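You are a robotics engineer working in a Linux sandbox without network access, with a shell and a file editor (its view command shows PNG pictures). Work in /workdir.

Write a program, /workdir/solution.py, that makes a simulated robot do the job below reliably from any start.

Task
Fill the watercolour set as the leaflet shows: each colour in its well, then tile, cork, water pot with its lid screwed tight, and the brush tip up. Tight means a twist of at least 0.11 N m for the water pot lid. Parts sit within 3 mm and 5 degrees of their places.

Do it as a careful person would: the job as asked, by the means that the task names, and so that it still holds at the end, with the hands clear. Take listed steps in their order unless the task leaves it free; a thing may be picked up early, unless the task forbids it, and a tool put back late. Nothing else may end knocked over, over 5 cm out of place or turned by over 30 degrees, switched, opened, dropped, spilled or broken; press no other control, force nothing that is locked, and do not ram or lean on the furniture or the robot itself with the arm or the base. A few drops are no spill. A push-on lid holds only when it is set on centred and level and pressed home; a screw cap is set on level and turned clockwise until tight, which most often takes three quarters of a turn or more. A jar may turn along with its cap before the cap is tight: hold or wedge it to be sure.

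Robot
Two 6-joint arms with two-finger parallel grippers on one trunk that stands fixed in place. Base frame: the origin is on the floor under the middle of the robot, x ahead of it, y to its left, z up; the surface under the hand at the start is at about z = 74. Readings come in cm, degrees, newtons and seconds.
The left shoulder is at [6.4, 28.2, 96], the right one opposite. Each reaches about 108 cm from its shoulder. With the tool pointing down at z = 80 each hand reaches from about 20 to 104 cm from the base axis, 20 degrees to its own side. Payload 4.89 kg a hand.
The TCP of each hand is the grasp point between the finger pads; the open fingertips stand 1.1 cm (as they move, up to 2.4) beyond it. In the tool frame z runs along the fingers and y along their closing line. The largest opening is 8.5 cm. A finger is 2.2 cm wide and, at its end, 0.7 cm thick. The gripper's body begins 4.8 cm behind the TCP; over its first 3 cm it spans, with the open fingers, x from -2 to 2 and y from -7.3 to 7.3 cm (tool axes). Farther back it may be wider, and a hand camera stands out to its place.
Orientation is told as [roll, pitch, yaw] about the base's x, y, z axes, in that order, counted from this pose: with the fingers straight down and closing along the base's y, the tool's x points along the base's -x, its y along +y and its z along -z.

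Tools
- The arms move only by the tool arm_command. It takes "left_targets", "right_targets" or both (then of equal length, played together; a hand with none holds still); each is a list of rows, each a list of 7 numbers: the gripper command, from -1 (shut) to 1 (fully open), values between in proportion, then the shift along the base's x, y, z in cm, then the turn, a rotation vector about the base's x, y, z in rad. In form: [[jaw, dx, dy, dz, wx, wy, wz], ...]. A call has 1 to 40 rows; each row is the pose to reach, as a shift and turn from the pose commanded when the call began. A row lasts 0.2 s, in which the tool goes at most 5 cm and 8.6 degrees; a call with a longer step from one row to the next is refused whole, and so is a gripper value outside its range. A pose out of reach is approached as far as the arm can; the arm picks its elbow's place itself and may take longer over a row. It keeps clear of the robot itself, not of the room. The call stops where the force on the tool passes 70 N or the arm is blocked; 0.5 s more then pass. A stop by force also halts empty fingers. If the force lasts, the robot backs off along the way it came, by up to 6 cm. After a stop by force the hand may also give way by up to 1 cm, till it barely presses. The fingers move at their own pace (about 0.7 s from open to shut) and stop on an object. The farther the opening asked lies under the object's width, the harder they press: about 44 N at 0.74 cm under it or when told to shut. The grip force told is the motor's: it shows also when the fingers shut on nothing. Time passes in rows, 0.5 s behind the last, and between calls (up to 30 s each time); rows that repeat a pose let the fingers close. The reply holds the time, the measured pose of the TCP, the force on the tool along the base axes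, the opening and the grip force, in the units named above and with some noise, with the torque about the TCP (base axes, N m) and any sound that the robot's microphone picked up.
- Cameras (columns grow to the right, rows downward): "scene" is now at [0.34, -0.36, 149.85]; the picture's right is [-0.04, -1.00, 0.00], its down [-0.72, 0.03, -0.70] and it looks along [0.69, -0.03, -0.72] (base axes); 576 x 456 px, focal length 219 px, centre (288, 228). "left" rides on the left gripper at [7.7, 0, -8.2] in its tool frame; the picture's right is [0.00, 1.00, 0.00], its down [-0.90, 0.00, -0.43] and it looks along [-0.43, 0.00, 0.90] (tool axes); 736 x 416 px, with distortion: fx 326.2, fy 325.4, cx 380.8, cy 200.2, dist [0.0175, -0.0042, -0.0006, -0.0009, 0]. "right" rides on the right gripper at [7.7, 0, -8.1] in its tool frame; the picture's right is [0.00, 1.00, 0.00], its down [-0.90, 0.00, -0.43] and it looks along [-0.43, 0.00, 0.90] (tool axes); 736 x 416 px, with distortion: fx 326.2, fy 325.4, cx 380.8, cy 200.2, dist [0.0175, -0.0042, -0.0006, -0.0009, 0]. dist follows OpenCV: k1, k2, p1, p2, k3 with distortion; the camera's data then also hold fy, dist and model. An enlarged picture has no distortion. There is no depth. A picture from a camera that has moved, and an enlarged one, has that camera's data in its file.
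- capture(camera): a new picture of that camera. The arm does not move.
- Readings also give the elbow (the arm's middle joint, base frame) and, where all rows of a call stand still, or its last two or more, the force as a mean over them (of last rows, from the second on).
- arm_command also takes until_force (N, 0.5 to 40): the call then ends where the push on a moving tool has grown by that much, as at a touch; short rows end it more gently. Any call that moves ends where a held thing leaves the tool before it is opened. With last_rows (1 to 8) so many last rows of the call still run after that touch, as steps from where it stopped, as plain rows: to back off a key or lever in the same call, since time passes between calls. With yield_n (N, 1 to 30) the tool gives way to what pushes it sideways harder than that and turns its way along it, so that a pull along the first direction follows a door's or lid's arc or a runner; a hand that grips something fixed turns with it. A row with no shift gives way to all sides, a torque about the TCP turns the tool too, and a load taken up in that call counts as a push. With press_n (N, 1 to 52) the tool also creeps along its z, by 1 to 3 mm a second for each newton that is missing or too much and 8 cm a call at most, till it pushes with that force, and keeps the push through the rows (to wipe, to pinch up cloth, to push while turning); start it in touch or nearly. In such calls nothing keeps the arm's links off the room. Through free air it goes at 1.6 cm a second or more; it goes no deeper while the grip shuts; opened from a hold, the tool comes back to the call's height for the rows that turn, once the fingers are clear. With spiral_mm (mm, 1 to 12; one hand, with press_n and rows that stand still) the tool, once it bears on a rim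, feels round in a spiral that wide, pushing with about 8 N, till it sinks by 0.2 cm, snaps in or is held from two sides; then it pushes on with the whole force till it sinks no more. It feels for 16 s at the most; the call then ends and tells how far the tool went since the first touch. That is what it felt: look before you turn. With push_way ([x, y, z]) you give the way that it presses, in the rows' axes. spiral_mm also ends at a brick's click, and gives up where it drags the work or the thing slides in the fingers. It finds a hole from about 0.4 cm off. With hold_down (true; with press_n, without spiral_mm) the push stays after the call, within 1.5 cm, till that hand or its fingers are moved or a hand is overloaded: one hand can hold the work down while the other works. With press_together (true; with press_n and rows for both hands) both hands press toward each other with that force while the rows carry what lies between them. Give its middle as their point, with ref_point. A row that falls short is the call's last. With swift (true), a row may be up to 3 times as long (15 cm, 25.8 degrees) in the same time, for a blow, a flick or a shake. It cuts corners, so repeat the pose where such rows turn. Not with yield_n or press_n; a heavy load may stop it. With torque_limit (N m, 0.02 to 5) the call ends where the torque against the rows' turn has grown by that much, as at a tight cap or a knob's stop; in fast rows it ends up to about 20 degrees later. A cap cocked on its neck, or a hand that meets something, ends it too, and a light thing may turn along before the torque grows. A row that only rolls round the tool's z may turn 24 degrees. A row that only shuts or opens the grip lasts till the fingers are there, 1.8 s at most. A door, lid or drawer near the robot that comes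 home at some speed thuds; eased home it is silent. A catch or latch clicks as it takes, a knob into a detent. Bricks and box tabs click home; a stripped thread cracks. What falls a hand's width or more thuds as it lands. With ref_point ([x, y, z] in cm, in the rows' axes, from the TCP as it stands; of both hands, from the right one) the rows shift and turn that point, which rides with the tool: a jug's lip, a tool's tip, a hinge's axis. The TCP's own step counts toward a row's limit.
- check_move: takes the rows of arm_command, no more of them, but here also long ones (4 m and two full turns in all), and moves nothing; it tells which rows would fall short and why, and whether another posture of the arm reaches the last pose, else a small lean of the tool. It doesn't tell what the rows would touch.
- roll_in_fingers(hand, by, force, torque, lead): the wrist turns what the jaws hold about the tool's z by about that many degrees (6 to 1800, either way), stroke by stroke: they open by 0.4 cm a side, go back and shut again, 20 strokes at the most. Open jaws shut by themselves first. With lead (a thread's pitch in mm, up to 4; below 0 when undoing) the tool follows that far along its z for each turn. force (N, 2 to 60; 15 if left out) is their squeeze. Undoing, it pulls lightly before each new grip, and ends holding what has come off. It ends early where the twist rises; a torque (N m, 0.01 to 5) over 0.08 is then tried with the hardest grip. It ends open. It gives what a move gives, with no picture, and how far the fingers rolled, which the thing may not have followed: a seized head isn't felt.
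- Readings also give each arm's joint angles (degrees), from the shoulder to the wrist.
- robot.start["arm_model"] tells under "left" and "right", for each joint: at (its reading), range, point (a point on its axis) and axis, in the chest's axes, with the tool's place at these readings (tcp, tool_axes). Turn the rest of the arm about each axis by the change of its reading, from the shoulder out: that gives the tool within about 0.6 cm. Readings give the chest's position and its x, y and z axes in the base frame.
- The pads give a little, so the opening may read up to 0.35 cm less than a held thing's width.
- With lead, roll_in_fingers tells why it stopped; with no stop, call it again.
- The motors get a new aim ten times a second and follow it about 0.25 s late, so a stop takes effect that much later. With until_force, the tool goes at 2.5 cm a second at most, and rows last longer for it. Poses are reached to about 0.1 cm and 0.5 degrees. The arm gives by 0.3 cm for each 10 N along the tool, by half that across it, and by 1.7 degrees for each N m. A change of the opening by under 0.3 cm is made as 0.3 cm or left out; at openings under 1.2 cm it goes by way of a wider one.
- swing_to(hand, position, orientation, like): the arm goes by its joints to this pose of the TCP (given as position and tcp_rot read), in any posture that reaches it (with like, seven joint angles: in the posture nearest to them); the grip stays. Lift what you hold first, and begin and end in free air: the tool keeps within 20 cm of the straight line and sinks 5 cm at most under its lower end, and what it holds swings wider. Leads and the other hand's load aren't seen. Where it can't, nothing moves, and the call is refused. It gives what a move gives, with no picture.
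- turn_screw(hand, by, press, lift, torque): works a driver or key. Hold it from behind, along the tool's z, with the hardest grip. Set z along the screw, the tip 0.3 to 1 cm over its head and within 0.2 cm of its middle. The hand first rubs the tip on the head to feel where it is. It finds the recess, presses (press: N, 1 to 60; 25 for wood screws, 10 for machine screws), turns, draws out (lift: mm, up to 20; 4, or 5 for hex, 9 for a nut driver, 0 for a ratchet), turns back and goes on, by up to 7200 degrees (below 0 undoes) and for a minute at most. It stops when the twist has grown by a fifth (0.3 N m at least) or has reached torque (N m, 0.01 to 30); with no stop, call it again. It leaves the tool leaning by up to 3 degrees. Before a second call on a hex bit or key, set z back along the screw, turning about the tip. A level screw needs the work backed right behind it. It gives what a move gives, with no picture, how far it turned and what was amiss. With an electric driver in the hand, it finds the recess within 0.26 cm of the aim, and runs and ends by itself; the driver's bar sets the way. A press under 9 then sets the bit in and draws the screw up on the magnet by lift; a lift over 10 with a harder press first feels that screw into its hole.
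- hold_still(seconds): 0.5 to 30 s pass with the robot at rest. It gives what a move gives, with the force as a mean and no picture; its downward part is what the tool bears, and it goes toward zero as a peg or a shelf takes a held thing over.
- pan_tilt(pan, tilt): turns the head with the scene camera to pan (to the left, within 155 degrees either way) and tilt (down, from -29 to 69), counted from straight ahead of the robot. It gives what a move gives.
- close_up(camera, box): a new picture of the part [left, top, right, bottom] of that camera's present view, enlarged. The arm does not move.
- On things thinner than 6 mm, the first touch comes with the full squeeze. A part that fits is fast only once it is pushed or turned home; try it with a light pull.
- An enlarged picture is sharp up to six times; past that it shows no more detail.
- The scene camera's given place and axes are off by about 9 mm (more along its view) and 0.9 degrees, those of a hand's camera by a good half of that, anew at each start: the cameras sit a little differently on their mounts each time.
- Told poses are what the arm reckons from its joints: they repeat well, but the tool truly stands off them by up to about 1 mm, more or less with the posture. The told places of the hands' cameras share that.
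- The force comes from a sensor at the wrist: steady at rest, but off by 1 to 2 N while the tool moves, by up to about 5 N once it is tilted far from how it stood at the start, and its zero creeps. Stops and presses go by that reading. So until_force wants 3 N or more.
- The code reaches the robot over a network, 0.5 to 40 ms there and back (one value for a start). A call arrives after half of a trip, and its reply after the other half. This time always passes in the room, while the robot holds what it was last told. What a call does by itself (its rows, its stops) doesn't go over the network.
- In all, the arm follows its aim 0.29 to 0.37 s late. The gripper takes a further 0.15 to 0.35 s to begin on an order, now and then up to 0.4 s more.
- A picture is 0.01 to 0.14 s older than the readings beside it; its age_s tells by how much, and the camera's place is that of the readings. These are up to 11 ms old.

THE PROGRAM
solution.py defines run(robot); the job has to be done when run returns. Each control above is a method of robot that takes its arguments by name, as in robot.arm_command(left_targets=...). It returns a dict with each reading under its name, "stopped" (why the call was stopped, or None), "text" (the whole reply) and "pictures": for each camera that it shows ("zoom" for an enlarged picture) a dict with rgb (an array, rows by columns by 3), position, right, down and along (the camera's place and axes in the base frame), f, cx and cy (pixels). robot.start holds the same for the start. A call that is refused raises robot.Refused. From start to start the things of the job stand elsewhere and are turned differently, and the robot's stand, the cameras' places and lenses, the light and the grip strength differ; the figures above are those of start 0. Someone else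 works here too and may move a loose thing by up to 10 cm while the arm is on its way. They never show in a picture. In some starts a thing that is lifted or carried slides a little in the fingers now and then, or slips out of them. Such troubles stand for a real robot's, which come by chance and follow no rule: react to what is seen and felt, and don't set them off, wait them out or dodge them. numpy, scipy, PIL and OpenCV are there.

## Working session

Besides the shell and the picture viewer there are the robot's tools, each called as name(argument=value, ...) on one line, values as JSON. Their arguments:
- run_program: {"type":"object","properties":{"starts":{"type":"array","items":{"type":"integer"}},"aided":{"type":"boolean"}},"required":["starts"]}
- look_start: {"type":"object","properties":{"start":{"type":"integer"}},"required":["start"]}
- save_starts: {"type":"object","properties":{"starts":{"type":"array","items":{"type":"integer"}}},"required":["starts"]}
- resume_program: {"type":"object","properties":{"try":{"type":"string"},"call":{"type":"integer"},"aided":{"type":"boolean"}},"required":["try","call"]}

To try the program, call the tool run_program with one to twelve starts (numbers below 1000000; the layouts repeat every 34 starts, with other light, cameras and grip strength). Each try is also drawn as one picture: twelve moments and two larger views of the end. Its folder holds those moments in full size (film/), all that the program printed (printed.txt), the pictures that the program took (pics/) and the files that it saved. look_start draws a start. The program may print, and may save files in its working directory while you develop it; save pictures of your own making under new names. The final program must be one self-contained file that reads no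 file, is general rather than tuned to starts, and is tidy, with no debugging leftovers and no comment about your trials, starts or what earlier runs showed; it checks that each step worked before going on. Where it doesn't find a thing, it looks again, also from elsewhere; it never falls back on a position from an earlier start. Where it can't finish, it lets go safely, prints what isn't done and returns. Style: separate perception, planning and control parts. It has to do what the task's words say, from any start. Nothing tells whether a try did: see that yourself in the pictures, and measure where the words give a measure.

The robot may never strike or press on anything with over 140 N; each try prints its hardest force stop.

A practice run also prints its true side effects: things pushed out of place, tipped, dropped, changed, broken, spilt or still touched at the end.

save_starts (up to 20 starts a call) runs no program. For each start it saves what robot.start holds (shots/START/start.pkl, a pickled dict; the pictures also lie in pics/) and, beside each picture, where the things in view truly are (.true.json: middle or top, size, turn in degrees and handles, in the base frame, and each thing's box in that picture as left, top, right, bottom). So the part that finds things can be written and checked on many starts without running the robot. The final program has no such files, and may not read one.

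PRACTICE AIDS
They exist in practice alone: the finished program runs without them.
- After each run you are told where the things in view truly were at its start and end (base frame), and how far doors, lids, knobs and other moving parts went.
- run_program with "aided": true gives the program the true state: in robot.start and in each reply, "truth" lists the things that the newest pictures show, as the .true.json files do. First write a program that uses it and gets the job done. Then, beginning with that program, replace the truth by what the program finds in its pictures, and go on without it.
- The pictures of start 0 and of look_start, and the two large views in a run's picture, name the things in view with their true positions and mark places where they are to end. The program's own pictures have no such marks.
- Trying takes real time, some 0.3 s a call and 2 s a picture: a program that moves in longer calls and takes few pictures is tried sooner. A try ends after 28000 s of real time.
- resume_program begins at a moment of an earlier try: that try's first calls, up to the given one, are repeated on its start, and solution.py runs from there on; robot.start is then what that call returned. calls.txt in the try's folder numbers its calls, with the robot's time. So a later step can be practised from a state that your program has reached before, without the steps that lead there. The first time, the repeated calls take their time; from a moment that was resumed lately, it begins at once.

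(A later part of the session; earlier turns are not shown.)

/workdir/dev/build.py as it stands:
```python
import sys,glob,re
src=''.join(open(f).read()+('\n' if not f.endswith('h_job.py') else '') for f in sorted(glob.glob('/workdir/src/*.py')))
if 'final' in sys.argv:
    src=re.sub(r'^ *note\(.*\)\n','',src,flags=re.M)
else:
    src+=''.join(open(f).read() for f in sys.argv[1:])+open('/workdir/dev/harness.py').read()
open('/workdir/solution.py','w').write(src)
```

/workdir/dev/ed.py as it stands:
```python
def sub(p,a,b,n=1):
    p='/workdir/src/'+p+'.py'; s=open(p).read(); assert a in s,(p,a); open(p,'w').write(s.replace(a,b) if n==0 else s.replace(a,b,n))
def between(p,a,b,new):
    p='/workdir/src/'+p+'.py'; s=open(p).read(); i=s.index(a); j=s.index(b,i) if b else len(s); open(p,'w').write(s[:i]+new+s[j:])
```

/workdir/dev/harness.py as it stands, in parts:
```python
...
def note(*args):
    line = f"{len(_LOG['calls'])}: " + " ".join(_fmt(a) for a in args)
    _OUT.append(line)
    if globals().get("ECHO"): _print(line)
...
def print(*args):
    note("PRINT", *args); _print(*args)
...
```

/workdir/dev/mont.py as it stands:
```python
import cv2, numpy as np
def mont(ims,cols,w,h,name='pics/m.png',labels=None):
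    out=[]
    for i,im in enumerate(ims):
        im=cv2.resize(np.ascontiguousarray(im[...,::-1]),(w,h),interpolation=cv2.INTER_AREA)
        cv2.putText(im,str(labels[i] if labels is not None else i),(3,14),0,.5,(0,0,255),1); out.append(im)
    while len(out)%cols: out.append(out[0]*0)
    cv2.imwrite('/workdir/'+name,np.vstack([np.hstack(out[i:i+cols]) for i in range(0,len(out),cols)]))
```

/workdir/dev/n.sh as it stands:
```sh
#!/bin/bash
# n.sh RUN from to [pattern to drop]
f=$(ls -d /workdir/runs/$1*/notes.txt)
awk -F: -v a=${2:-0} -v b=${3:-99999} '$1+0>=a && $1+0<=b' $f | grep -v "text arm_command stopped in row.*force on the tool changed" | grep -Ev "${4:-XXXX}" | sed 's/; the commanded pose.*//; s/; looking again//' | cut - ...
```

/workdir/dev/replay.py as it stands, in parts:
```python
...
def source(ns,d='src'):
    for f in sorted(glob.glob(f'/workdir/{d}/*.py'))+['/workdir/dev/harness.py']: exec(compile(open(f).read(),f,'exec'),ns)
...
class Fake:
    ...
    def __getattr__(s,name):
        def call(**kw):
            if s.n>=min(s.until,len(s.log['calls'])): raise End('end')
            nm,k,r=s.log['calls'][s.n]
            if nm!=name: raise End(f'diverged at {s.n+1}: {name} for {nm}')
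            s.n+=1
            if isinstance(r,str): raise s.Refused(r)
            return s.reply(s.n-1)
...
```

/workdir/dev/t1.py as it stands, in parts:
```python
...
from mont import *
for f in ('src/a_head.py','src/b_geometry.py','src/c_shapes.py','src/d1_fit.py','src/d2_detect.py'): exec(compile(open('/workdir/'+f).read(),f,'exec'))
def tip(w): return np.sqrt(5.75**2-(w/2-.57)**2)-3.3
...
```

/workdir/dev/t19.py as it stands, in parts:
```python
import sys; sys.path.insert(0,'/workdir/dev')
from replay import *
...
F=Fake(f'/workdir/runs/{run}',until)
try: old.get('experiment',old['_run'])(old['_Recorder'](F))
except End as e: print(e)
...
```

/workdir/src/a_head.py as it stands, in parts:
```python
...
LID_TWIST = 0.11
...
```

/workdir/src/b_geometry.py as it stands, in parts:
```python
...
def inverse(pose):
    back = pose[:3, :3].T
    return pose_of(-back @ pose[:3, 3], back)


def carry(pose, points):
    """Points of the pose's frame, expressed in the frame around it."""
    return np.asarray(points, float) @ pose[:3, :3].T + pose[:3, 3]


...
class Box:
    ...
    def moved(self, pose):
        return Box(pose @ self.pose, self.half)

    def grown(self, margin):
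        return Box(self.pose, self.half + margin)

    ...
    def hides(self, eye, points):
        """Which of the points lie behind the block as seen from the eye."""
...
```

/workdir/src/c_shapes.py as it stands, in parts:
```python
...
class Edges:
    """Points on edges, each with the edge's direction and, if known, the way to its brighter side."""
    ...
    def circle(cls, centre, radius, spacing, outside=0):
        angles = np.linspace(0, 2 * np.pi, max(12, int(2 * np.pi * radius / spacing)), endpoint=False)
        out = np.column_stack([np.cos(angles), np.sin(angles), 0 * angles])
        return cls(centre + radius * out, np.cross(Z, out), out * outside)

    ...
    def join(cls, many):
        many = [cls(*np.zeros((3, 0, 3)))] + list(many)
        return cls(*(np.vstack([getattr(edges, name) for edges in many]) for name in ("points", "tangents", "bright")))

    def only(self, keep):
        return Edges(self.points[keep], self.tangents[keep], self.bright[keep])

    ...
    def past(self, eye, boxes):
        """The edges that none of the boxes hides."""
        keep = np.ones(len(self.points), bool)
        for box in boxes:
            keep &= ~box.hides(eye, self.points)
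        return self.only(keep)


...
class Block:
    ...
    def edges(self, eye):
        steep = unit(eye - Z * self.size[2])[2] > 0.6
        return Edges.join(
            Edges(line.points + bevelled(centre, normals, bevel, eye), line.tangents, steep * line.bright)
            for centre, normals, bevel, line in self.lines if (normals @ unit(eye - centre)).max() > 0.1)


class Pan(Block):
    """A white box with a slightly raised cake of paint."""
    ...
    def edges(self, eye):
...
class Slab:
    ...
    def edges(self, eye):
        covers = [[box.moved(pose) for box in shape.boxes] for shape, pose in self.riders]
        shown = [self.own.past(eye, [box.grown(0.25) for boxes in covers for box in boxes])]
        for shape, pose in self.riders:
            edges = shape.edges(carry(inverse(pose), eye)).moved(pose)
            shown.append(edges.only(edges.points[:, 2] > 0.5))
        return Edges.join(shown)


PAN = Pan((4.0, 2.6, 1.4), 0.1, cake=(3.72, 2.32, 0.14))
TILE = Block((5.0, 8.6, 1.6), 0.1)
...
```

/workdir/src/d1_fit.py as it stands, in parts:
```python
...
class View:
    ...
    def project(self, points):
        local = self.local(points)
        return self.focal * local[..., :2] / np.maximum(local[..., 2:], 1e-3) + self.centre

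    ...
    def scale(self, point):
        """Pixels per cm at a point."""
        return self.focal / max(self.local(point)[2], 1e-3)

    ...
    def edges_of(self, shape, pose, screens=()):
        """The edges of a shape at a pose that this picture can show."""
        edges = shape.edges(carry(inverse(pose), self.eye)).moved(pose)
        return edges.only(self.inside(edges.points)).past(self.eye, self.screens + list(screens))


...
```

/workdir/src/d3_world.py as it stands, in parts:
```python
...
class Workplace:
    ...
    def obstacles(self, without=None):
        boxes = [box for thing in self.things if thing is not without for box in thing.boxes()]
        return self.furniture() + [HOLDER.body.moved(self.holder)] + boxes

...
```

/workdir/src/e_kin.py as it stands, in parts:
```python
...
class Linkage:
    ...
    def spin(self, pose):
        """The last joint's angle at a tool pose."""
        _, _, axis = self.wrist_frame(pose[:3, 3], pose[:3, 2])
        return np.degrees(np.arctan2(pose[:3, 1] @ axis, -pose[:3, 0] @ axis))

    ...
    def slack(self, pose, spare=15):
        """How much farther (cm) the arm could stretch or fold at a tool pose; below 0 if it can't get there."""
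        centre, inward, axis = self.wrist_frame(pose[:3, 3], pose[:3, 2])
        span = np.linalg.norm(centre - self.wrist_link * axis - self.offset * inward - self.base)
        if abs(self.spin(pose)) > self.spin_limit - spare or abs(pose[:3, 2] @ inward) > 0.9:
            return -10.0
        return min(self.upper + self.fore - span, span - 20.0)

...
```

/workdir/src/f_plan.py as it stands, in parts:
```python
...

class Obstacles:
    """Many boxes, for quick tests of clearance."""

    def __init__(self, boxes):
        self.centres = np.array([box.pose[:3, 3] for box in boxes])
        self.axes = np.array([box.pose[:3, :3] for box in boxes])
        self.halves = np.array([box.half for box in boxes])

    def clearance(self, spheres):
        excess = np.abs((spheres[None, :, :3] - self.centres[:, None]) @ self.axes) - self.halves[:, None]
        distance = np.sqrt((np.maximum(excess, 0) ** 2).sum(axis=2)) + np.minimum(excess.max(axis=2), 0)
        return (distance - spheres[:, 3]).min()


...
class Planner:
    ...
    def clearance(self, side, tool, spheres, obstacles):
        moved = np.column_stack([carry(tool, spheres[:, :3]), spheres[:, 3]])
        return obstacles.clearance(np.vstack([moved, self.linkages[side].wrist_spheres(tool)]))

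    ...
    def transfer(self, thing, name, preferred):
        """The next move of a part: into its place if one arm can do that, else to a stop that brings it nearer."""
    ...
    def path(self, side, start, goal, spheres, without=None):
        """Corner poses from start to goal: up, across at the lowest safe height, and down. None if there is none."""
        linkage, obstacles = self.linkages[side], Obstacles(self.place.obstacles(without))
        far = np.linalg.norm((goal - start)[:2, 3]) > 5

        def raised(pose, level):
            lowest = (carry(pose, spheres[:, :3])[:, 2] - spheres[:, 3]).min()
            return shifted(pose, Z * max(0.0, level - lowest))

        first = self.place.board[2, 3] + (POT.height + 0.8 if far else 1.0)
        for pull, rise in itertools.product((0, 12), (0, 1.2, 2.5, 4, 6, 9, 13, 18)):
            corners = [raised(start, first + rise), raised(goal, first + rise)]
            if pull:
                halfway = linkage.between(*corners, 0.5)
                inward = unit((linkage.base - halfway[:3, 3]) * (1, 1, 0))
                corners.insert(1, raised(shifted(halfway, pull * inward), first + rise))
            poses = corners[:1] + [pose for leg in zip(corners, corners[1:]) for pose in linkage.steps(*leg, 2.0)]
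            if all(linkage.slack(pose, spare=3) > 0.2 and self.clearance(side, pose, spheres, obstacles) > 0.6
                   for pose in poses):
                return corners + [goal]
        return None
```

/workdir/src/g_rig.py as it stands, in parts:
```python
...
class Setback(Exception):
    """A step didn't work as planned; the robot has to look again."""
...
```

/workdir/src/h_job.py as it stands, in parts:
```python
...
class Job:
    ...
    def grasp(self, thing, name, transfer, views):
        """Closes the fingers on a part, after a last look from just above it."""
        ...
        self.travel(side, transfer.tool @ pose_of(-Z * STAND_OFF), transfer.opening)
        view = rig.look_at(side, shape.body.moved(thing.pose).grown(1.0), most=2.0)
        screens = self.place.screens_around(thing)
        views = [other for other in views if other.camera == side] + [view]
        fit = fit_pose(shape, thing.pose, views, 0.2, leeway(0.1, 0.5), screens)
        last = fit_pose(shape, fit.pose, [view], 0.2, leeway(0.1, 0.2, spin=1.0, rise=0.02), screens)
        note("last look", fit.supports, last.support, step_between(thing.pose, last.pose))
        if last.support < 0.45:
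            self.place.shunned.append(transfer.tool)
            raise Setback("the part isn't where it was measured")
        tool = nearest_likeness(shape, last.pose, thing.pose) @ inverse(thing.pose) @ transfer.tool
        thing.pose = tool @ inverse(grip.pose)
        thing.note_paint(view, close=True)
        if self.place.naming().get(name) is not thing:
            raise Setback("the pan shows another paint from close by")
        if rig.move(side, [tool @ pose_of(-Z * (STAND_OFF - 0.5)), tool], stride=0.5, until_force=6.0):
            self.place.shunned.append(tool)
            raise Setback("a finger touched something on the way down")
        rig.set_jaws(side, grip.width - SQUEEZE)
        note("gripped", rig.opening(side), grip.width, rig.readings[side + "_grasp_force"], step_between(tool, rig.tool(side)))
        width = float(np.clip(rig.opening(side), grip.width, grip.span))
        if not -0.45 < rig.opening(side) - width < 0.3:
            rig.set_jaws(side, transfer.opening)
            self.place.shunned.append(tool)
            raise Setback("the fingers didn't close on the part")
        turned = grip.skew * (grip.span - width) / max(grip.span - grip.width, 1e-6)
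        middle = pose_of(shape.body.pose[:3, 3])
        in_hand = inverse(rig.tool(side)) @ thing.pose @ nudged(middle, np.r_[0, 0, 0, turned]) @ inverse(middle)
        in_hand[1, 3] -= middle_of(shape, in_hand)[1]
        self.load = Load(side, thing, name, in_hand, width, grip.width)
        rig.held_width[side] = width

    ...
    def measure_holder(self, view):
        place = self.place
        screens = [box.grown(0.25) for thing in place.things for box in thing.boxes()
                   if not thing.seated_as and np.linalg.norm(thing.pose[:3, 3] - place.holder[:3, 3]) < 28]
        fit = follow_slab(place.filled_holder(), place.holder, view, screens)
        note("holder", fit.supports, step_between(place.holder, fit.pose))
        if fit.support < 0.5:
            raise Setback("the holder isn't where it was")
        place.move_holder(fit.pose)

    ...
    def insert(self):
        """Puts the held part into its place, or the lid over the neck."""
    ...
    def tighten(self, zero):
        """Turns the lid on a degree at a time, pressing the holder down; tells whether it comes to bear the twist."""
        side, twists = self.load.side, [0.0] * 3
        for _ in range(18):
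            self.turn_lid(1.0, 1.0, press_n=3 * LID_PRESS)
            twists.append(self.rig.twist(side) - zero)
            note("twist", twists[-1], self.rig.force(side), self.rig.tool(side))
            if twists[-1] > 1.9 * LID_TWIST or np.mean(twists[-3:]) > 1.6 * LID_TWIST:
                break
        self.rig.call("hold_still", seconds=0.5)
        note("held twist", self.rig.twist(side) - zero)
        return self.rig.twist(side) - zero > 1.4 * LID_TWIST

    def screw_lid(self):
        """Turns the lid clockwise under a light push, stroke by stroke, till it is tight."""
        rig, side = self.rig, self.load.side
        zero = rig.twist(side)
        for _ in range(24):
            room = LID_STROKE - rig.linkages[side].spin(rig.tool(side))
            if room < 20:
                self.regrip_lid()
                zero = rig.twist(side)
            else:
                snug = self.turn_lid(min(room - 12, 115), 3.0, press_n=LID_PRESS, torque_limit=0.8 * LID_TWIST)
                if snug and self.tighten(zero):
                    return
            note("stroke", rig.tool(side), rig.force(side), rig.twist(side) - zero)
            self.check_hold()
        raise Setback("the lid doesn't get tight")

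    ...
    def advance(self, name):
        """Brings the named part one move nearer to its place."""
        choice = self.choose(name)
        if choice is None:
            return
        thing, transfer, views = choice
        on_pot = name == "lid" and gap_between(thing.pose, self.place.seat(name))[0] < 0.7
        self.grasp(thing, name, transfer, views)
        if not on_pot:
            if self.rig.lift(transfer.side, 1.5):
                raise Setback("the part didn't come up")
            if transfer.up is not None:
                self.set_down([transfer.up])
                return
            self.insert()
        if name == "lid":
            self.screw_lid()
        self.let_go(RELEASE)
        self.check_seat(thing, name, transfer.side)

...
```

```bash
cd /workdir && W=110 dev/n.sh 019_start116 330 353 'zzzz' | cut -c1-110; cat dev/t19.py; cat > dev/t32.py <<'EOF'
import sys; sys.path.insert(0,'/workdir/dev')
from replay import *
ns={'ECHO':False}; source(ns)
run,until=sys.argv[1],int(sys.argv[2])
rec=[]
orig=ns['follow_slab']
def fs(slab,pose,view,screens):
    f=orig(slab,pose,view,screens)
    if f.support<0.72: rec.append((slab,pose,view,screens,f))
    return f
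ns['follow_slab']=fs
op=ns['Planner'].path
def path(self,side,start,goal,spheres,without=None):
    r=op(self,side,start,goal,spheres,without)
    if r is None:
        ob=ns['Obstacles'](self.place.obstacles(without)); L=self.linkages[side]
        for p in (start,goal):
            print(ns['_fmt'](p),[ (round(L.slack(q,3),1),round(self.clearance(side,q,spheres,ob),2)) for q in (ns['shifted'](p,h*ns['Z']) for h in (0,1,2.5,4,6,9,13,18))],L.spin(p))
    return r
ns['Planner'].path=path
try: ns['_run'](ns['_Recorder'](Fake('runs/'+run,until)))
except End as e: print(e)
ims=[]
for slab,pose,v,screens,f in rec:
    im=(255*np.clip(v.image*1.2,0,1)).astype(np.uint8).copy()
    e=v.edges_of(slab,f.pose,screens); tol=max(1,.04*v.scale(e.points.mean(axis=0))); m=ns['Matches'](v,e,1.5*tol); ok=m.weights*(np.abs(m.offsets)<tol)>.5
    for p,o in zip(v.project(e.points),ok): cv2.circle(im,(int(p[0]+.5),int(p[1]+.5)),1,(0,255,0) if o else (255,0,0),-1)
    ims.append(im); print(f.support)
if ims: mont(ims[:2],1,1104,624)
EOF
python3 dev/t32.py 019_start117 380
```

```text
330: stroke <64.0,-23.6,82.1 h47 z[0.0, 0.0, -1.0]> [0.30 -0.50 3.20] 0.03
334: stroke <64.0,-23.6,82.1 h-25 z[0.0, -0.01, -1.0]> [0.30 -0.40 0.30] 0.00
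335: stroke <64.0,-23.6,82.0 h-140 z[-0.01, 0.0, -1.0]> [-0.70 -1.30 4.50] 0.02
336: stroke <64.0,-23.6,81.9 h105 z[0.0, 0.01, -1.0]> [0.70 -0.50 2.90] 0.02
337:   text arm_command stopped in row 10 (right hand): the torque grew by the amount asked
338: twist 0.07 [-2.00 -0.70 13.50] <64.0,-23.6,81.9 h78 z[0.0, 0.0, -1.0]>
339: twist 0.12 [-2.00 -1.60 12.10] <64.0,-23.6,81.9 h77 z[0.0, 0.0, -1.0]>
340: twist 0.13 [-2.60 -1.20 11.80] <64.0,-23.6,81.9 h76 z[0.0, 0.0, -1.0]>
341: twist 0.16 [-1.90 -1.10 11.80] <64.0,-23.6,81.9 h75 z[0.0, 0.0, -1.0]>
342: twist 0.15 [-2.30 -1.70 12.20] <64.0,-23.6,81.9 h74 z[0.0, 0.0, -1.0]>
343: twist 0.16 [-1.80 -1.60 11.50] <64.0,-23.6,81.9 h73 z[0.0, 0.0, -1.0]>
344: twist 0.17 [-2.20 -1.30 12.00] <64.0,-23.6,81.9 h72 z[0.0, 0.0, -1.0]>
345: twist 0.18 [-2.20 -1.40 12.20] <64.0,-23.6,81.9 h71 z[0.0, 0.0, -1.0]>
346: twist 0.18 [-1.70 -1.30 11.70] <64.0,-23.6,81.9 h70 z[0.0, 0.0, -1.0]>
347: held twist 0.14
347: stroke <64.0,-23.6,81.9 h70 z[0.0, 0.0, -1.0]> [-1.90 -1.40 11.70] 0.14
348:   text arm_command stopped in row 3 (right hand): the torque grew by the amount asked
349: twist 0.49 [-3.00 -1.40 16.00] <64.0,-23.6,81.8 h62 z[0.0, 0.0, -1.0]>
350: held twist 0.49
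353: holder [0.81] [0.1 0.5 0.0mm -0.1 -0.1 -0.0d]
353: seated lid 0.85 0.96 [-0.5 -0.0 0.1mm -0.0 0.0 -0.0d] [-0.5 0.0 0.2mm 1.5 -0.4 0.0d]
import sys; sys.path.insert(0,'/workdir/dev')
from replay import *
run,until=sys.argv[1],int(sys.argv[2])
old={'ECHO':False}; exec(compile(open(f'/workdir/runs/{run}/solution.py').read(),'old','exec'),old)
J=[]; oi=old['Job'].__init__
def init(s,r): oi(s,r); J.append(s)
old['Job'].__init__=init
F=Fake(f'/workdir/runs/{run}',until)
try: old.get('experiment',old['_run'])(old['_Recorder'](F))
except End as e: print(e)
j=J[0]; K=old['_KIND']
pickle.dump(dict(start={k:v for k,v in F.start.items()},board=j.place.board,holder=j.place.holder,clutter=[(b.pose,b.half) for b in j.place.clutter],
  things=[(K[id(t.shape)],t.pose,t.seated_as) for t in j.place.things],load=j.load and (j.load.side,j.load.name,j.load.in_hand,j.load.width,j.place.things.index(j.load.thing))),open(f'/workdir/dev/state_{run}_{until}.pkl','wb'))
pink: the hand didn't arrive (stopped in row 12 (right hand): the held thing left the tool; the commanded pose is now the measured one); looking again
<82.9,-40.7,86.9 h-165 z[-0.14, 0.16, -0.98]> [(np.float64(10.5), np.float64(3.88)), (np.float64(10.2), np.float64(3.88)), (np.float64(9.9), np.float64(3.88)), (np.float64(9.5), np.float64(3.88)), (np.float64(8.9), np.float64(3.88)), (np.float64(7.9), np.float64(3.88)), (np.float64(6.4), np.float64(3.88)), (np.float64(4.4), np.float64(3.88))] -26.39677164055996
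<81.3,-39.1,80.4 h-167 z[-0.32, -0.01, -0.95]> [(np.float64(8.5), np.float64(0.51)), (np.float64(8.3), np.float64(0.51)), (np.float64(8.1), np.float64(0.51)), (np.float64(7.8), np.float64(0.51)), (np.float64(7.4), np.float64(0.51)), (np.float64(6.6), np.float64(0.51)), (np.float64(5.5), np.float64(0.51)), (np.float64(3.8), np.float64(0.51))] -18.95539785739751
lid: there is no free path; looking again
end
0.5622120499610901
0.5995309948921204
```

View /workdir/pics/m.png

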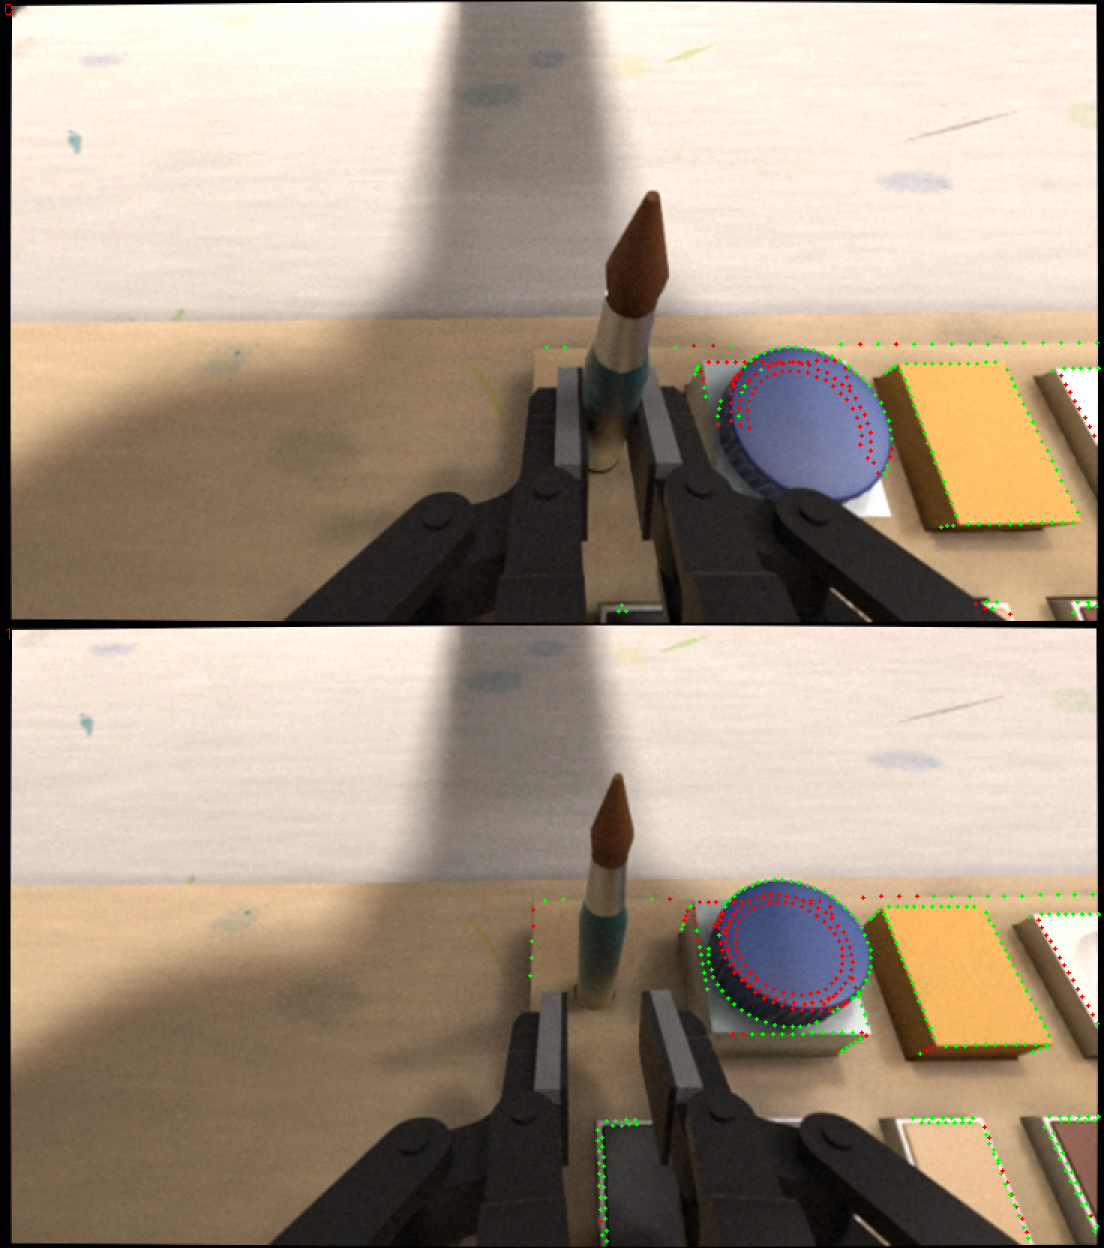

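```bash
cd /workdir && python3 - <<'EOF'
exec(open('/workdir/dev/ed.py').read())
between('c_shapes','''        covers = [[box.moved(pose) for box in shape.boxes] for shape, pose in self.riders]''','''PAN = Pan(''','''        parts = [shape.edges(carry(inverse(pose), eye)).moved(pose) for shape, pose in self.riders]
        owners = np.repeat(range(len(parts)), [len(part.points) for part in parts])
        covers = [(owner, box.moved(pose)) for owner, (shape, pose) in enumerate(self.riders) for box in shape.boxes]
        riding = Edges.join(parts)
        keep = riding.points[:, 2] > 0.5
        for owner, box in covers:
            keep &= (owners == owner) | ~box.hides(eye, riding.points)
        return Edges.join([self.own.past(eye, [box.grown(0.25) for _, box in covers]), riding.only(keep)])


''')
sub('c_shapes','owners = np.repeat(range(len(parts)), [len(part.points) for part in parts])','owners = np.array([owner for owner, part in enumerate(parts) for _ in part.points])')
sub('f_plan','for pull, rise in itertools.product((0, 12), (0, 1.2, 2.5, 4, 6, 9, 13, 18)):','for margin, pull, rise in itertools.product((0.6, 0.0), (0, 12), (0, 1.2, 2.5, 4, 6, 9, 13, 18)):')
sub('f_plan','self.clearance(side, pose, spheres, obstacles) > 0.6\n','self.clearance(side, pose, spheres, obstacles) > margin\n')
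sub('h_job','''            self.place.shunned.append(transfer.tool)
            raise Setback("the part isn't where it was measured")''','''            raise Setback("the part isn't where it was measured")''')
sub('h_job','''            self.place.shunned.append(tool)
            raise Setback("a finger''','''            raise Setback("a finger''')
sub('h_job','''            self.place.shunned.append(tool)
            raise Setback("the fingers didn't''','''            raise Setback("the fingers didn't''')
sub('h_job','''        self.grasp(thing, name, transfer, views)
''','''        try:
            self.grasp(thing, name, transfer, views)
        except Setback:
            self.place.shunned.append(transfer.tool)
            raise
''')
between('h_job','''            if twists[-1] > 1.9 * LID_TWIST or''','''    def screw_lid''','''            if twists[-1] > 1.9 * LID_TWIST or np.mean(twists[-3:]) > 1.6 * LID_TWIST:
                note("held twist", twists[-3:])
                return True
        return False

''')
EOF
python3 dev/t32.py 019_start118 2000 2>&1 | tail; python3 dev/replay.py runs/019_start113 > /tmp/r.txt; tail -5 /tmp/r.txt | cut -c1-150; diff <(grep " holder" runs/019_start113/notes.txt) <(grep " holder" /tmp/r.txt) | grep '^>' | tail -8
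```

```text
green: the part isn't where it was measured; looking again
diverged at 326: arm_command for hold_still
304: twist 0.18 [-1.30 -1.50 13.20] <54.1,-18.5,82.1 h71 z[-0.0, -0.0, -1.0]>
305: twist 0.18 [-1.80 -1.90 13.10] <54.1,-18.5,82.1 h70 z[-0.0, -0.0, -1.0]>
306: twist 0.19 [-2.30 -1.50 13.00] <54.1,-18.5,82.1 h69 z[-0.0, -0.0, -1.0]>
306: held twist [0.18 0.18 0.19]
diverged at 307: arm_command for hold_still
```

```bash
cd /workdir && python3 - <<'EOF'
s=open('dev/replay.py').read()
s=s.replace("            nm,k,r=s.log['calls'][s.n]\n","            if s.log['calls'][s.n][0]=='hold_still' and name!='hold_still': s.n+=1\n            nm,k,r=s.log['calls'][s.n]\n")
open('dev/replay.py','w').write(s)
EOF
for r in 019_start113 019_start118; do python3 dev/replay.py runs/$r > /tmp/r.txt; tail -1 /tmp/r.txt | cut -c1-150; grep " holder" runs/$r/notes.txt | tail -3; grep " holder" /tmp/r.txt | tail -3; done; python3 dev/build.py
```

```text
The set is filled.
310: holder [0.80] [0.3 0.5 -0.2mm 0.1 -0.1 0.0d]
321: holder [0.62] [0.2 0.0 -0.1mm -0.0 -0.0 -0.1d]
325: holder [0.61] [-0.2 -0.0 0.5mm 0.0 -0.1 0.0d]
309: holder [0.80] [0.3 0.5 -0.2mm 0.1 -0.1 0.0d]
320: holder [0.85] [0.2 0.0 -0.1mm -0.0 -0.0 -0.1d]
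324: holder [0.76] [-0.2 -0.0 0.5mm 0.0 -0.1 0.0d]
The set is filled.
329: holder [0.92] [0.8 0.6 -0.7mm -0.0 -0.1 0.1d]
340: holder [0.65] [0.0 0.4 -0.3mm -0.0 -0.1 -0.0d]
344: holder [0.67] [0.1 -0.3 1.0mm 0.0 -0.1 -0.0d]
328: holder [0.92] [0.8 0.6 -0.7mm -0.0 -0.1 0.1d]
339: holder [0.86] [0.0 0.4 -0.3mm -0.0 -0.1 -0.0d]
343: holder [0.84] [0.2 -0.3 1.0mm 0.0 -0.1 -0.0d]
```

run_program(starts=[120,121,123,124,125,126,128])

```text
start 120: the program ran to its end; ended at 692 s after 375 calls; force stops 0; side effects: none; picture: runs/020_start120/film.png
truly, at the start (base frame, cm): pan holder middle [69.6, -17.0, 76.0], turned -90.0 degrees; yellow paint pan middle [46.8, -50.6, 74.8], turned 44.0 degrees; orange paint pan middle [72.9, 17.4, 75.7], turned -144.0 degrees; red paint pan middle [77.6, -59.5, 74.8], turned 64.0 degrees; pink paint pan middle [52.2, 5.2, 74.8], turned 40.0 degrees; purple paint pan middle [49.8, -36.3, 74.8], turned -140.0 degrees; blue paint pan middle [56.5, 17.7, 75.4], turned -69.0 degrees; teal paint pan middle [85.1, -8.2, 75.7], turned -159.0 degrees; green paint pan middle [50.1, -29.8, 74.8], turned 76.0 degrees; brown paint pan middle [70.6, 10.5, 75.7], turned -82.0 degrees; beige paint pan middle [84.7, -44.6, 75.7], turned -95.0 degrees; grey paint pan middle [85.2, -32.4, 75.7], turned -37.0 degrees; black paint pan middle [64.6, 13.2, 75.7], turned 170.0 degrees; mixing tile middle [89.9, 14.2, 75.4], turned -95.0 degrees; cork dabbing block middle [85.2, -1.5, 76.0], turned -108.0 degrees; square water pot middle [88.1, -51.8, 76.9], turned -103.0 degrees
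truly, at the end (base frame, cm): pan holder middle [69.4, -17.0, 76.0], turned -90.0 degrees; yellow paint pan middle [75.9, -6.1, 77.2], turned 89.0 degrees; orange paint pan middle [75.9, -10.5, 77.2], turned -90.0 degrees; red paint pan middle [75.9, -14.9, 77.2], turned 90.0 degrees; pink paint pan middle [75.8, -19.2, 77.2], turned 90.0 degrees; purple paint pan middle [75.8, -23.6, 77.2], turned -90.0 degrees; blue paint pan middle [75.8, -28.0, 77.2], turned -90.0 degrees; teal paint pan middle [70.3, -6.0, 77.2], turned -90.0 degrees; green paint pan middle [70.3, -10.4, 77.2], turned 90.0 degrees; brown paint pan middle [70.3, -14.8, 77.2], turned -90.0 degrees; beige paint pan middle [70.2, -19.2, 77.2], turned -90.0 degrees; grey paint pan middle [70.2, -23.6, 77.2], turned -90.0 degrees; black paint pan middle [70.2, -28.0, 77.2], turned 90.0 degrees; mixing tile middle [63.9, -8.8, 77.2], turned 89.0 degrees; cork dabbing block middle [63.8, -17.2, 77.5], turned -90.0 degrees; square water pot middle [63.8, -23.6, 78.4], turned -91.0 degrees
tile: the part isn't where it was seen; looking again
The set is filled.
real 487 cpu 41

start 121: the program ran to its end; ended at 682 s after 369 calls; force stops 0; side effects: none; picture: runs/020_start121/film.png
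truly, at the start (base frame, cm): pan holder middle [74.6, -12.0, 76.0], turned -90.0 degrees; yellow paint pan middle [48.3, -34.6, 74.8], turned 0.0 degrees; orange paint pan middle [80.2, 27.8, 75.7], turned 125.0 degrees; red paint pan middle [83.4, -35.0, 75.7], turned 168.0 degrees; pink paint pan middle [59.5, 6.2, 74.8], turned -160.0 degrees; purple paint pan middle [69.7, -36.3, 75.7], turned 112.0 degrees; blue paint pan middle [46.9, 15.3, 74.8], turned 69.0 degrees; teal paint pan middle [80.3, 6.5, 75.7], turned -141.0 degrees; green paint pan middle [60.7, -34.1, 75.3], turned 67.0 degrees; brown paint pan middle [69.4, 30.3, 74.8], turned -77.0 degrees; beige paint pan middle [79.8, -44.9, 75.7], turned 42.0 degrees; grey paint pan middle [75.6, -32.0, 75.7], turned -91.0 degrees; black paint pan middle [62.0, 13.4, 75.5], turned 45.0 degrees; mixing tile middle [95.1, 20.4, 75.5], turned 143.0 degrees; cork dabbing block middle [89.2, -24.1, 76.0], turned -99.0 degrees; square water pot middle [89.5, -49.2, 76.9], turned 164.0 degrees
truly, at the end (base frame, cm): pan holder middle [74.6, -11.9, 76.0], turned -90.0 degrees; yellow paint pan middle [81.0, -0.9, 77.2], turned 90.0 degrees; orange paint pan middle [81.0, -5.3, 77.2], turned 89.0 degrees; red paint pan middle [81.0, -9.8, 77.2], turned 90.0 degrees; pink paint pan middle [81.1, -14.2, 77.2], turned -90.0 degrees; purple paint pan middle [81.0, -18.5, 77.2], turned 90.0 degrees; blue paint pan middle [81.0, -22.9, 77.2], turned 90.0 degrees; teal paint pan middle [75.5, -1.0, 77.2], turned -90.0 degrees; green paint pan middle [75.4, -5.3, 77.2], turned 90.0 degrees; brown paint pan middle [75.4, -9.7, 77.2], turned -90.0 degrees; beige paint pan middle [75.4, -14.1, 77.2], turned 90.0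 degrees; grey paint pan middle [75.4, -18.5, 77.2], turned -89.0 degrees; black paint pan middle [75.4, -23.0, 77.2], turned 90.0 degrees; mixing tile middle [69.0, -3.7, 77.2], turned 90.0 degrees; cork dabbing block middle [69.0, -12.1, 77.5], turned -90.0 degrees; square water pot middle [69.0, -18.5, 78.4], turned 179.0 degrees
tile: the part isn't where it was seen; looking again
lid: the part isn't where it was measured; looking again
The set is filled.
real 466 cpu 41

start 123: the program ran to its end; ended at 612 s after 330 calls; force stops 0; side effects: none; picture: runs/020_start123/film.png
truly, at the start (base frame, cm): pan holder middle [69.6, -22.0, 76.0], turned -90.0 degrees; yellow paint pan middle [52.2, -40.5, 74.8], turned -53.0 degrees; orange paint pan middle [70.6, 13.0, 75.7], turned -82.0 degrees; red paint pan middle [57.1, -64.1, 74.8], turned 45.0 degrees; pink paint pan middle [57.7, 0.1, 75.7], turned -158.0 degrees; purple paint pan middle [59.5, -41.5, 75.7], turned -45.0 degrees; blue paint pan middle [63.3, 19.1, 75.4], turned -62.0 degrees; teal paint pan middle [85.2, -5.8, 75.7], turned 92.0 degrees; green paint pan middle [48.2, -53.0, 74.8], turned -25.0 degrees; brown paint pan middle [74.4, 20.4, 74.8], turned 101.0 degrees; beige paint pan middle [77.0, -52.5, 75.7], turned -9.0 degrees; grey paint pan middle [84.0, -34.4, 75.7], turned 65.0 degrees; black paint pan middle [56.2, 12.8, 75.3], turned -43.0 degrees; mixing tile middle [82.5, 14.9, 75.7], turned -94.0 degrees; cork dabbing block middle [79.3, 0.0, 76.0], turned 77.0 degrees; square water pot middle [89.9, -48.1, 76.7], turned -24.0 degrees
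truly, at the end (base frame, cm): pan holder middle [69.6, -22.0, 76.0], turned -90.0 degrees; yellow paint pan middle [76.1, -11.1, 77.2], turned -90.0 degrees; orange paint pan middle [76.1, -15.4, 77.2], turned -90.0 degrees; red paint pan middle [76.0, -19.8, 77.2], turned 90.0 degrees; pink paint pan middle [76.0, -24.2, 77.2], turned 89.0 degrees; purple paint pan middle [76.1, -28.6, 77.2], turned -90.0 degrees; blue paint pan middle [76.1, -33.0, 77.2], turned -90.0 degrees; teal paint pan middle [70.5, -11.0, 77.2], turned 90.0 degrees; green paint pan middle [70.4, -15.5, 77.2], turned 90.0 degrees; brown paint pan middle [70.5, -19.9, 77.2], turned 90.0 degrees; beige paint pan middle [70.5, -24.2, 77.2], turned 90.0 degrees; grey paint pan middle [70.4, -28.6, 77.2], turned 90.0 degrees; black paint pan middle [70.4, -33.0, 77.2], turned -90.0 degrees; mixing tile middle [64.0, -13.8, 77.2], turned -90.0 degrees; cork dabbing block middle [64.0, -22.2, 77.5], turned 90.0 degrees; square water pot middle [64.0, -28.6, 78.4], turned -91.0 degrees
The set is filled.
real 424 cpu 38

start 124: the program ran to its end; ended at 663 s after 365 calls; force stops 0; side effects: none; picture: runs/020_start124/film.png
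truly, at the start (base frame, cm): pan holder middle [69.6, -17.0, 76.0], turned -90.0 degrees; yellow paint pan middle [53.0, -38.9, 74.8], turned -33.0 degrees; orange paint pan middle [68.6, 24.6, 75.3], turned -55.0 degrees; red paint pan middle [70.5, -51.1, 75.7], turned 21.0 degrees; pink paint pan middle [56.4, -19.0, 75.3], turned 155.0 degrees; purple paint pan middle [50.1, -47.9, 74.8], turned -152.0 degrees; blue paint pan middle [56.2, 13.0, 75.3], turned 114.0 degrees; teal paint pan middle [75.7, 2.9, 75.7], turned -159.0 degrees; green paint pan middle [56.5, -47.2, 75.4], turned -60.0 degrees; brown paint pan middle [79.2, 24.7, 75.3], turned -32.0 degrees; beige paint pan middle [78.8, -40.1, 75.7], turned -126.0 degrees; grey paint pan middle [70.7, -35.3, 75.7], turned -107.0 degrees; black paint pan middle [58.7, 20.8, 75.7], turned -131.0 degrees; mixing tile middle [85.7, 14.1, 75.7], turned 8.0 degrees; cork dabbing block middle [85.2, 4.2, 76.0], turned 12.0 degrees; square water pot middle [82.2, -56.4, 76.9], turned -12.0 degrees
truly, at the end (base frame, cm): pan holder middle [69.7, -16.9, 76.0], turned -90.0 degrees; yellow paint pan middle [76.1, -5.9, 77.2], turned -90.0 degrees; orange paint pan middle [76.2, -10.3, 77.2], turned -90.0 degrees; red paint pan middle [76.1, -14.7, 77.2], turned 90.0 degrees; pink paint pan middle [76.2, -19.1, 77.2], turned 90.0 degrees; purple paint pan middle [76.2, -23.5, 77.2], turned -90.0 degrees; blue paint pan middle [76.1, -27.9, 77.2], turned 90.0 degrees; teal paint pan middle [70.5, -5.9, 77.2], turned 90.0 degrees; green paint pan middle [70.5, -10.4, 77.2], turned -90.0 degrees; brown paint pan middle [70.5, -14.7, 77.2], turned -89.0 degrees; beige paint pan middle [70.5, -19.2, 77.2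], turned -90.0 degrees; grey paint pan middle [70.5, -23.5, 77.2], turned -90.0 degrees; black paint pan middle [70.5, -27.9, 77.2], turned -90.0 degrees; mixing tile middle [64.1, -8.7, 77.2], turned -90.0 degrees; cork dabbing block middle [64.1, -17.2, 77.5], turned 90.0 degrees; square water pot middle [64.1, -23.5, 78.4], turned -1.0 degrees
orange: the hand didn't arrive (stopped in row 8 (left hand): the held thing left the tool; the commanded pose is now the measured one); looking again
The set is filled.
real 461 cpu 39

start 125: the program ran to its end; ended at 713 s after 382 calls; force stops 0; side effects: none; picture: runs/020_start125/film.png
truly, at the start (base frame, cm): pan holder middle [69.6, -12.0, 76.0], turned -90.0 degrees; yellow paint pan middle [59.8, -38.5, 75.7], turned 38.0 degrees; orange paint pan middle [89.8, 15.4, 75.2], turned 0.0 degrees; red paint pan middle [74.0, -54.9, 74.8], turned 46.0 degrees; pink paint pan middle [59.4, 7.6, 75.7], turned -169.0 degrees; purple paint pan middle [62.3, -45.3, 75.7], turned -148.0 degrees; blue paint pan middle [62.0, 15.6, 75.7], turned -52.0 degrees; teal paint pan middle [74.1, 6.2, 75.7], turned -93.0 degrees; green paint pan middle [51.8, -30.7, 74.8], turned 138.0 degrees; brown paint pan middle [83.4, 15.1, 75.7], turned -2.0 degrees; beige paint pan middle [83.6, -40.0, 75.7], turned -9.0 degrees; grey paint pan middle [83.8, -33.3, 75.7], turned 3.0 degrees; black paint pan middle [56.9, 29.3, 75.3], turned -146.0 degrees; mixing tile middle [80.5, 29.6, 75.4], turned -28.0 degrees; cork dabbing block middle [85.6, -0.1, 76.0], turned -158.0 degrees; square water pot middle [77.1, -33.5, 76.9], turned 97.0 degrees
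truly, at the end (base frame, cm): pan holder middle [69.5, -12.0, 76.0], turned -90.0 degrees; yellow paint pan middle [76.0, -1.0, 77.2], turned 90.0 degrees; orange paint pan middle [75.9, -5.4, 77.2], turned -91.0 degrees; red paint pan middle [76.0, -9.8, 77.2], turned 90.0 degrees; pink paint pan middle [76.0, -14.2, 77.2], turned 90.0 degrees; purple paint pan middle [76.0, -18.6, 77.2], turned -90.0 degrees; blue paint pan middle [76.0, -23.0, 77.2], turned -90.0 degrees; teal paint pan middle [70.4, -1.0, 77.2], turned -91.0 degrees; green paint pan middle [70.4, -5.4, 77.2], turned 90.0 degrees; brown paint pan middle [70.4, -9.8, 77.2], turned 91.0 degrees; beige paint pan middle [70.4, -14.2, 77.2], turned -90.0 degrees; grey paint pan middle [70.3, -18.6, 77.2], turned 90.0 degrees; black paint pan middle [70.4, -23.0, 77.2], turned 90.0 degrees; mixing tile middle [63.9, -3.8, 77.2], turned -90.0 degrees; cork dabbing block middle [63.9, -12.2, 77.5], turned -90.0 degrees; square water pot middle [63.9, -18.6, 78.4], turned 89.0 degrees
yellow: the part isn't where it was measured; looking again
The set is filled.
real 479 cpu 47

start 126: the program ran to its end; ended at 642 s after 345 calls; force stops 0; side effects: none; picture: runs/020_start126/film.png
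truly, at the start (base frame, cm): pan holder middle [74.6, -17.0, 76.0], turned -90.0 degrees; yellow paint pan middle [61.6, -50.1, 75.2], turned 0.0 degrees; orange paint pan middle [69.2, 25.9, 74.8], turned -33.0 degrees; red paint pan middle [71.7, -59.5, 74.8], turned -32.0 degrees; pink paint pan middle [50.2, -3.5, 74.8], turned 41.0 degrees; purple paint pan middle [59.2, -32.6, 74.8], turned 172.0 degrees; blue paint pan middle [66.4, 16.6, 75.7], turned -35.0 degrees; teal paint pan middle [78.7, 6.2, 75.7], turned -127.0 degrees; green paint pan middle [55.4, -47.5, 74.8], turned 37.0 degrees; brown paint pan middle [78.9, 11.6, 75.7], turned -109.0 degrees; beige paint pan middle [79.7, -59.4, 74.8], turned -130.0 degrees; grey paint pan middle [75.6, -37.0, 75.7], turned -91.0 degrees; black paint pan middle [52.3, 12.9, 74.8], turned -147.0 degrees; mixing tile middle [88.4, 16.9, 75.7], turned -50.0 degrees; cork dabbing block middle [90.2, 3.7, 76.0], turned -17.0 degrees; square water pot middle [88.4, -49.3, 76.9], turned -176.0 degrees
truly, at the end (base frame, cm): pan holder middle [74.7, -16.9, 76.0], turned -90.0 degrees; yellow paint pan middle [81.0, -5.9, 77.2], turned 90.0 degrees; orange paint pan middle [81.0, -10.3, 77.2], turned -90.0 degrees; red paint pan middle [81.1, -14.8, 77.2], turned -90.0 degrees; pink paint pan middle [81.1, -19.1, 77.2], turned 90.0 degrees; purple paint pan middle [81.1, -23.5, 77.2], turned 90.0 degrees; blue paint pan middle [81.1, -27.9, 77.2], turned -90.0 degrees; teal paint pan middle [75.4, -6.0, 77.2], turned -90.0 degrees; green paint pan middle [75.4, -10.3, 77.2], turned 90.0 degrees; brown paint pan middle [75.5, -14.7, 77.2], turned -90.0 degrees; beige paint pan middle [75.5, -19.1, 77.2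], turned -90.0 degrees; grey paint pan middle [75.5, -23.6, 77.2], turned -90.0 degrees; black paint pan middle [75.6, -27.9, 77.2], turned 90.0 degrees; mixing tile middle [69.1, -8.7, 77.2], turned -90.0 degrees; cork dabbing block middle [69.0, -17.1, 77.5], turned -90.0 degrees; square water pot middle [69.1, -23.5, 78.4], turned 179.0 degrees
green: the part isn't where it was measured; looking again
The set is filled.
real 444 cpu 37

start 128: the program ran to its end; ended at 700 s after 360 calls; force stops 0; side effects: none; picture: runs/020_start128/film.png
truly, at the start (base frame, cm): pan holder middle [79.6, -7.0, 76.0], turned -90.0 degrees; yellow paint pan middle [61.4, -41.6, 74.8], turned 48.0 degrees; orange paint pan middle [81.3, 30.0, 75.7], turned 29.0 degrees; red paint pan middle [87.1, -42.0, 75.7], turned -123.0 degrees; pink paint pan middle [60.5, -0.8, 74.8], turned -173.0 degrees; purple paint pan middle [72.5, -41.9, 75.7], turned 121.0 degrees; blue paint pan middle [57.8, 21.9, 74.8], turned -28.0 degrees; teal paint pan middle [89.9, 14.8, 75.7], turned 2.0 degrees; green paint pan middle [66.0, -32.9, 75.3], turned 119.0 degrees; brown paint pan middle [92.8, 32.5, 75.7], turned 94.0 degrees; beige paint pan middle [97.1, -42.7, 75.7], turned 16.0 degrees; grey paint pan middle [93.7, -20.3, 75.7], turned -103.0 degrees; black paint pan middle [74.4, 32.1, 75.7], turned -81.0 degrees; mixing tile middle [82.6, 20.7, 75.7], turned 78.0 degrees; cork dabbing block middle [94.0, 4.2, 76.0], turned 48.0 degrees; square water pot middle [94.6, -33.0, 76.9], turned 166.0 degrees
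truly, at the end (base frame, cm): pan holder middle [79.6, -7.0, 76.0], turned -90.0 degrees; yellow paint pan middle [86.0, 3.9, 77.2], turned 90.0 degrees; orange paint pan middle [86.0, -0.4, 77.2], turned 90.0 degrees; red paint pan middle [86.0, -4.8, 77.2], turned -90.0 degrees; pink paint pan middle [86.0, -9.2, 77.2], turned 90.0 degrees; purple paint pan middle [86.0, -13.6, 77.2], turned 90.0 degrees; blue paint pan middle [86.0, -18.0, 77.2], turned -90.0 degrees; teal paint pan middle [80.4, 4.0, 77.2], turned 90.0 degrees; green paint pan middle [80.4, -0.4, 77.2], turned 90.0 degrees; brown paint pan middle [80.4, -4.8, 77.2], turned 90.0 degrees; beige paint pan middle [80.4, -9.3, 77.2], turned 90.0 degrees; grey paint pan middle [80.4, -13.6, 77.2], turned -90.0 degrees; black paint pan middle [80.4, -18.1, 77.2], turned -90.0 degrees; mixing tile middle [74.0, 1.1, 77.2], turned -90.0 degrees; cork dabbing block middle [74.0, -7.3, 77.5], turned 90.0 degrees; square water pot middle [74.0, -13.6, 78.4], turned 179.0 degrees
blue: the hand didn't arrive (stopped in row 16 (right hand): the held thing left the tool; the commanded pose is now the measured one); looking again
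The set is filled.
real 474 cpu 38
```

```bash
cd /workdir; python3 dev/sus.py 020 | grep -v "8 beige\|PRINT The set\|the hand didn't\|spiral {} \|in hand \[0.[78]" | cut -c1-150 | head -60; for s in 120 121; do grep "tile(" runs/020_start$s/notes.txt | sed -E 's/^([0-9]+: seen).*(\[tile tile[^]]*\]).*/\1 \2/' | cut -c1-170; done
```

```text
== 020_start120
238: inspect tile(90.04,14.19,75.44 h-5 t13) [0.80 0.35] tile(89.83,14.21,75.48 h-5 t14)
238: PRINT tile: the part isn't where it was seen; looking again
258: inspect tile(89.83,14.20,75.50 h-5 t13) [0.98 0.46] tile(89.81,14.33,75.63 h-5 t14)
328: spiral {'spiral_mm': 3.0} [-3.30 0.70 1.30] [-5.3 1.5 3.9mm -0.4 -1.8 0.1d]
344: held twist [0.17 0.18 0.18]
361: spiral {'spiral_mm': 3.0} [-1.50 0.10 0.30] [-1.7 -0.6 0.4mm 0.0 -0.1 0.0d]
== 020_start121
234: inspect tile(95.93,20.57,74.91 h-128 t8) [0.64 0.43] tile(94.91,20.30,75.67 h51 t12)
234: PRINT tile: the part isn't where it was seen; looking again
275: holder [0.87] [2.1 0.4 0.1mm 0.1 -0.0 0.1d]
300: last look [0.69 0.84 0.04] 0.03 [0.2 0.2 0.0mm 0.0 0.0 0.0d]
300: PRINT lid: the part isn't where it was measured; looking again
309: gone lid(75.99,-52.63,75.24 h-40 t20)
323: spiral {'spiral_mm': 3.0} [-0.30 0.10 1.00] [-2.1 2.4 4.0mm -0.6 -0.8 0.4d]
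343: held twist [0.18 0.18 0.19]
== 020_start123
301: held twist [0.17 0.18 0.20]
== 020_start124
308: spiral {'spiral_mm': 3.0} [1.10 -0.70 1.80] [1.3 1.0 4.9mm -0.4 0.4 -0.7d]
336: held twist [0.19 0.15 0.19]
== 020_start125
101: last look [0.99 0.98 0.01] 0.01 [-0.0 -0.0 0.0mm -0.0 0.0 0.0d]
101: PRINT yellow: the part isn't where it was measured; looking again
113: gone pan(59.95,-38.56,75.64 h-51 t0)
113: gone tile(94.54,-58.97,75.58 h16 t8)
334: spiral {'spiral_mm': 3.0} [0.90 0.70 1.80] [-2.2 1.2 4.0mm -0.4 -1.0 0.2d]
353: held twist [0.17 0.18 0.19]
== 020_start126
151: last look [1.00 0.96 0.01] 0.01 [-0.1 0.1 -0.0mm -0.0 0.0 0.0d]
151: PRINT green: the part isn't where it was measured; looking again
160: gone pan(55.38,-47.60,74.68 h127 t1)
262: in hand [0.94] [-1.6 0.7 4.8mm -0.0 0.8 0.0d]
298: spiral {'spiral_mm': 3.0} [0.40 -0.70 1.80] [1.8 0.7 4.4mm -0.8 0.1 0.1d]
319: held twist [0.16 0.18 0.20]
== 020_start128
275: in hand [0.95] [0.6 -0.2 4.6mm 0.0 0.4 -0.2d]
314: spiral {'spiral_mm': 3.0} [0.40 -0.90 2.70] [-1.3 -0.8 4.3mm -0.3 -0.1 0.2d]
333: held twist [0.18 0.17 0.18]
38: seen [tile tile(90.04,14.19,75.44 h-5 t13) 0.96 0.00]
238: inspect tile(90.04,14.19,75.44 h-5 t13) [0.80 0.35] tile(89.83,14.21,75.48 h-5 t14)
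250: seen [tile tile(90.10,14.20,75.41 h-4 t13) 0.96 0.00]
254: inspect tile(90.10,14.20,75.41 h-4 t13) [0.98 0.91] tile(89.83,14.20,75.50 h-5 t13)
258: inspect tile(89.83,14.20,75.50 h-5 t13) [0.98 0.46] tile(89.81,14.33,75.63 h-5 t14)
272: inspect tile(71.20,11.00,75.84 h-45 t0) [0.82 0.92] tile(71.10,11.00,75.79 h-45 t1)
35: seen [tile tile(95.93,20.57,74.91 h-128 t8) 0.95 0.00]
234: inspect tile(95.93,20.57,74.91 h-128 t8) [0.64 0.43] tile(94.91,20.30,75.67 h51 t12)
243: seen [tile tile(95.94,20.55,74.92 h-128 t8) 0.94 0.00]
247: inspect tile(95.94,20.55,74.92 h-128 t8) [0.89 0.98] tile(95.00,20.38,75.60 h53 t8)
251: inspect tile(95.00,20.38,75.60 h53 t8) [0.99 1.00] tile(95.03,20.38,75.56 h53 t8)
```

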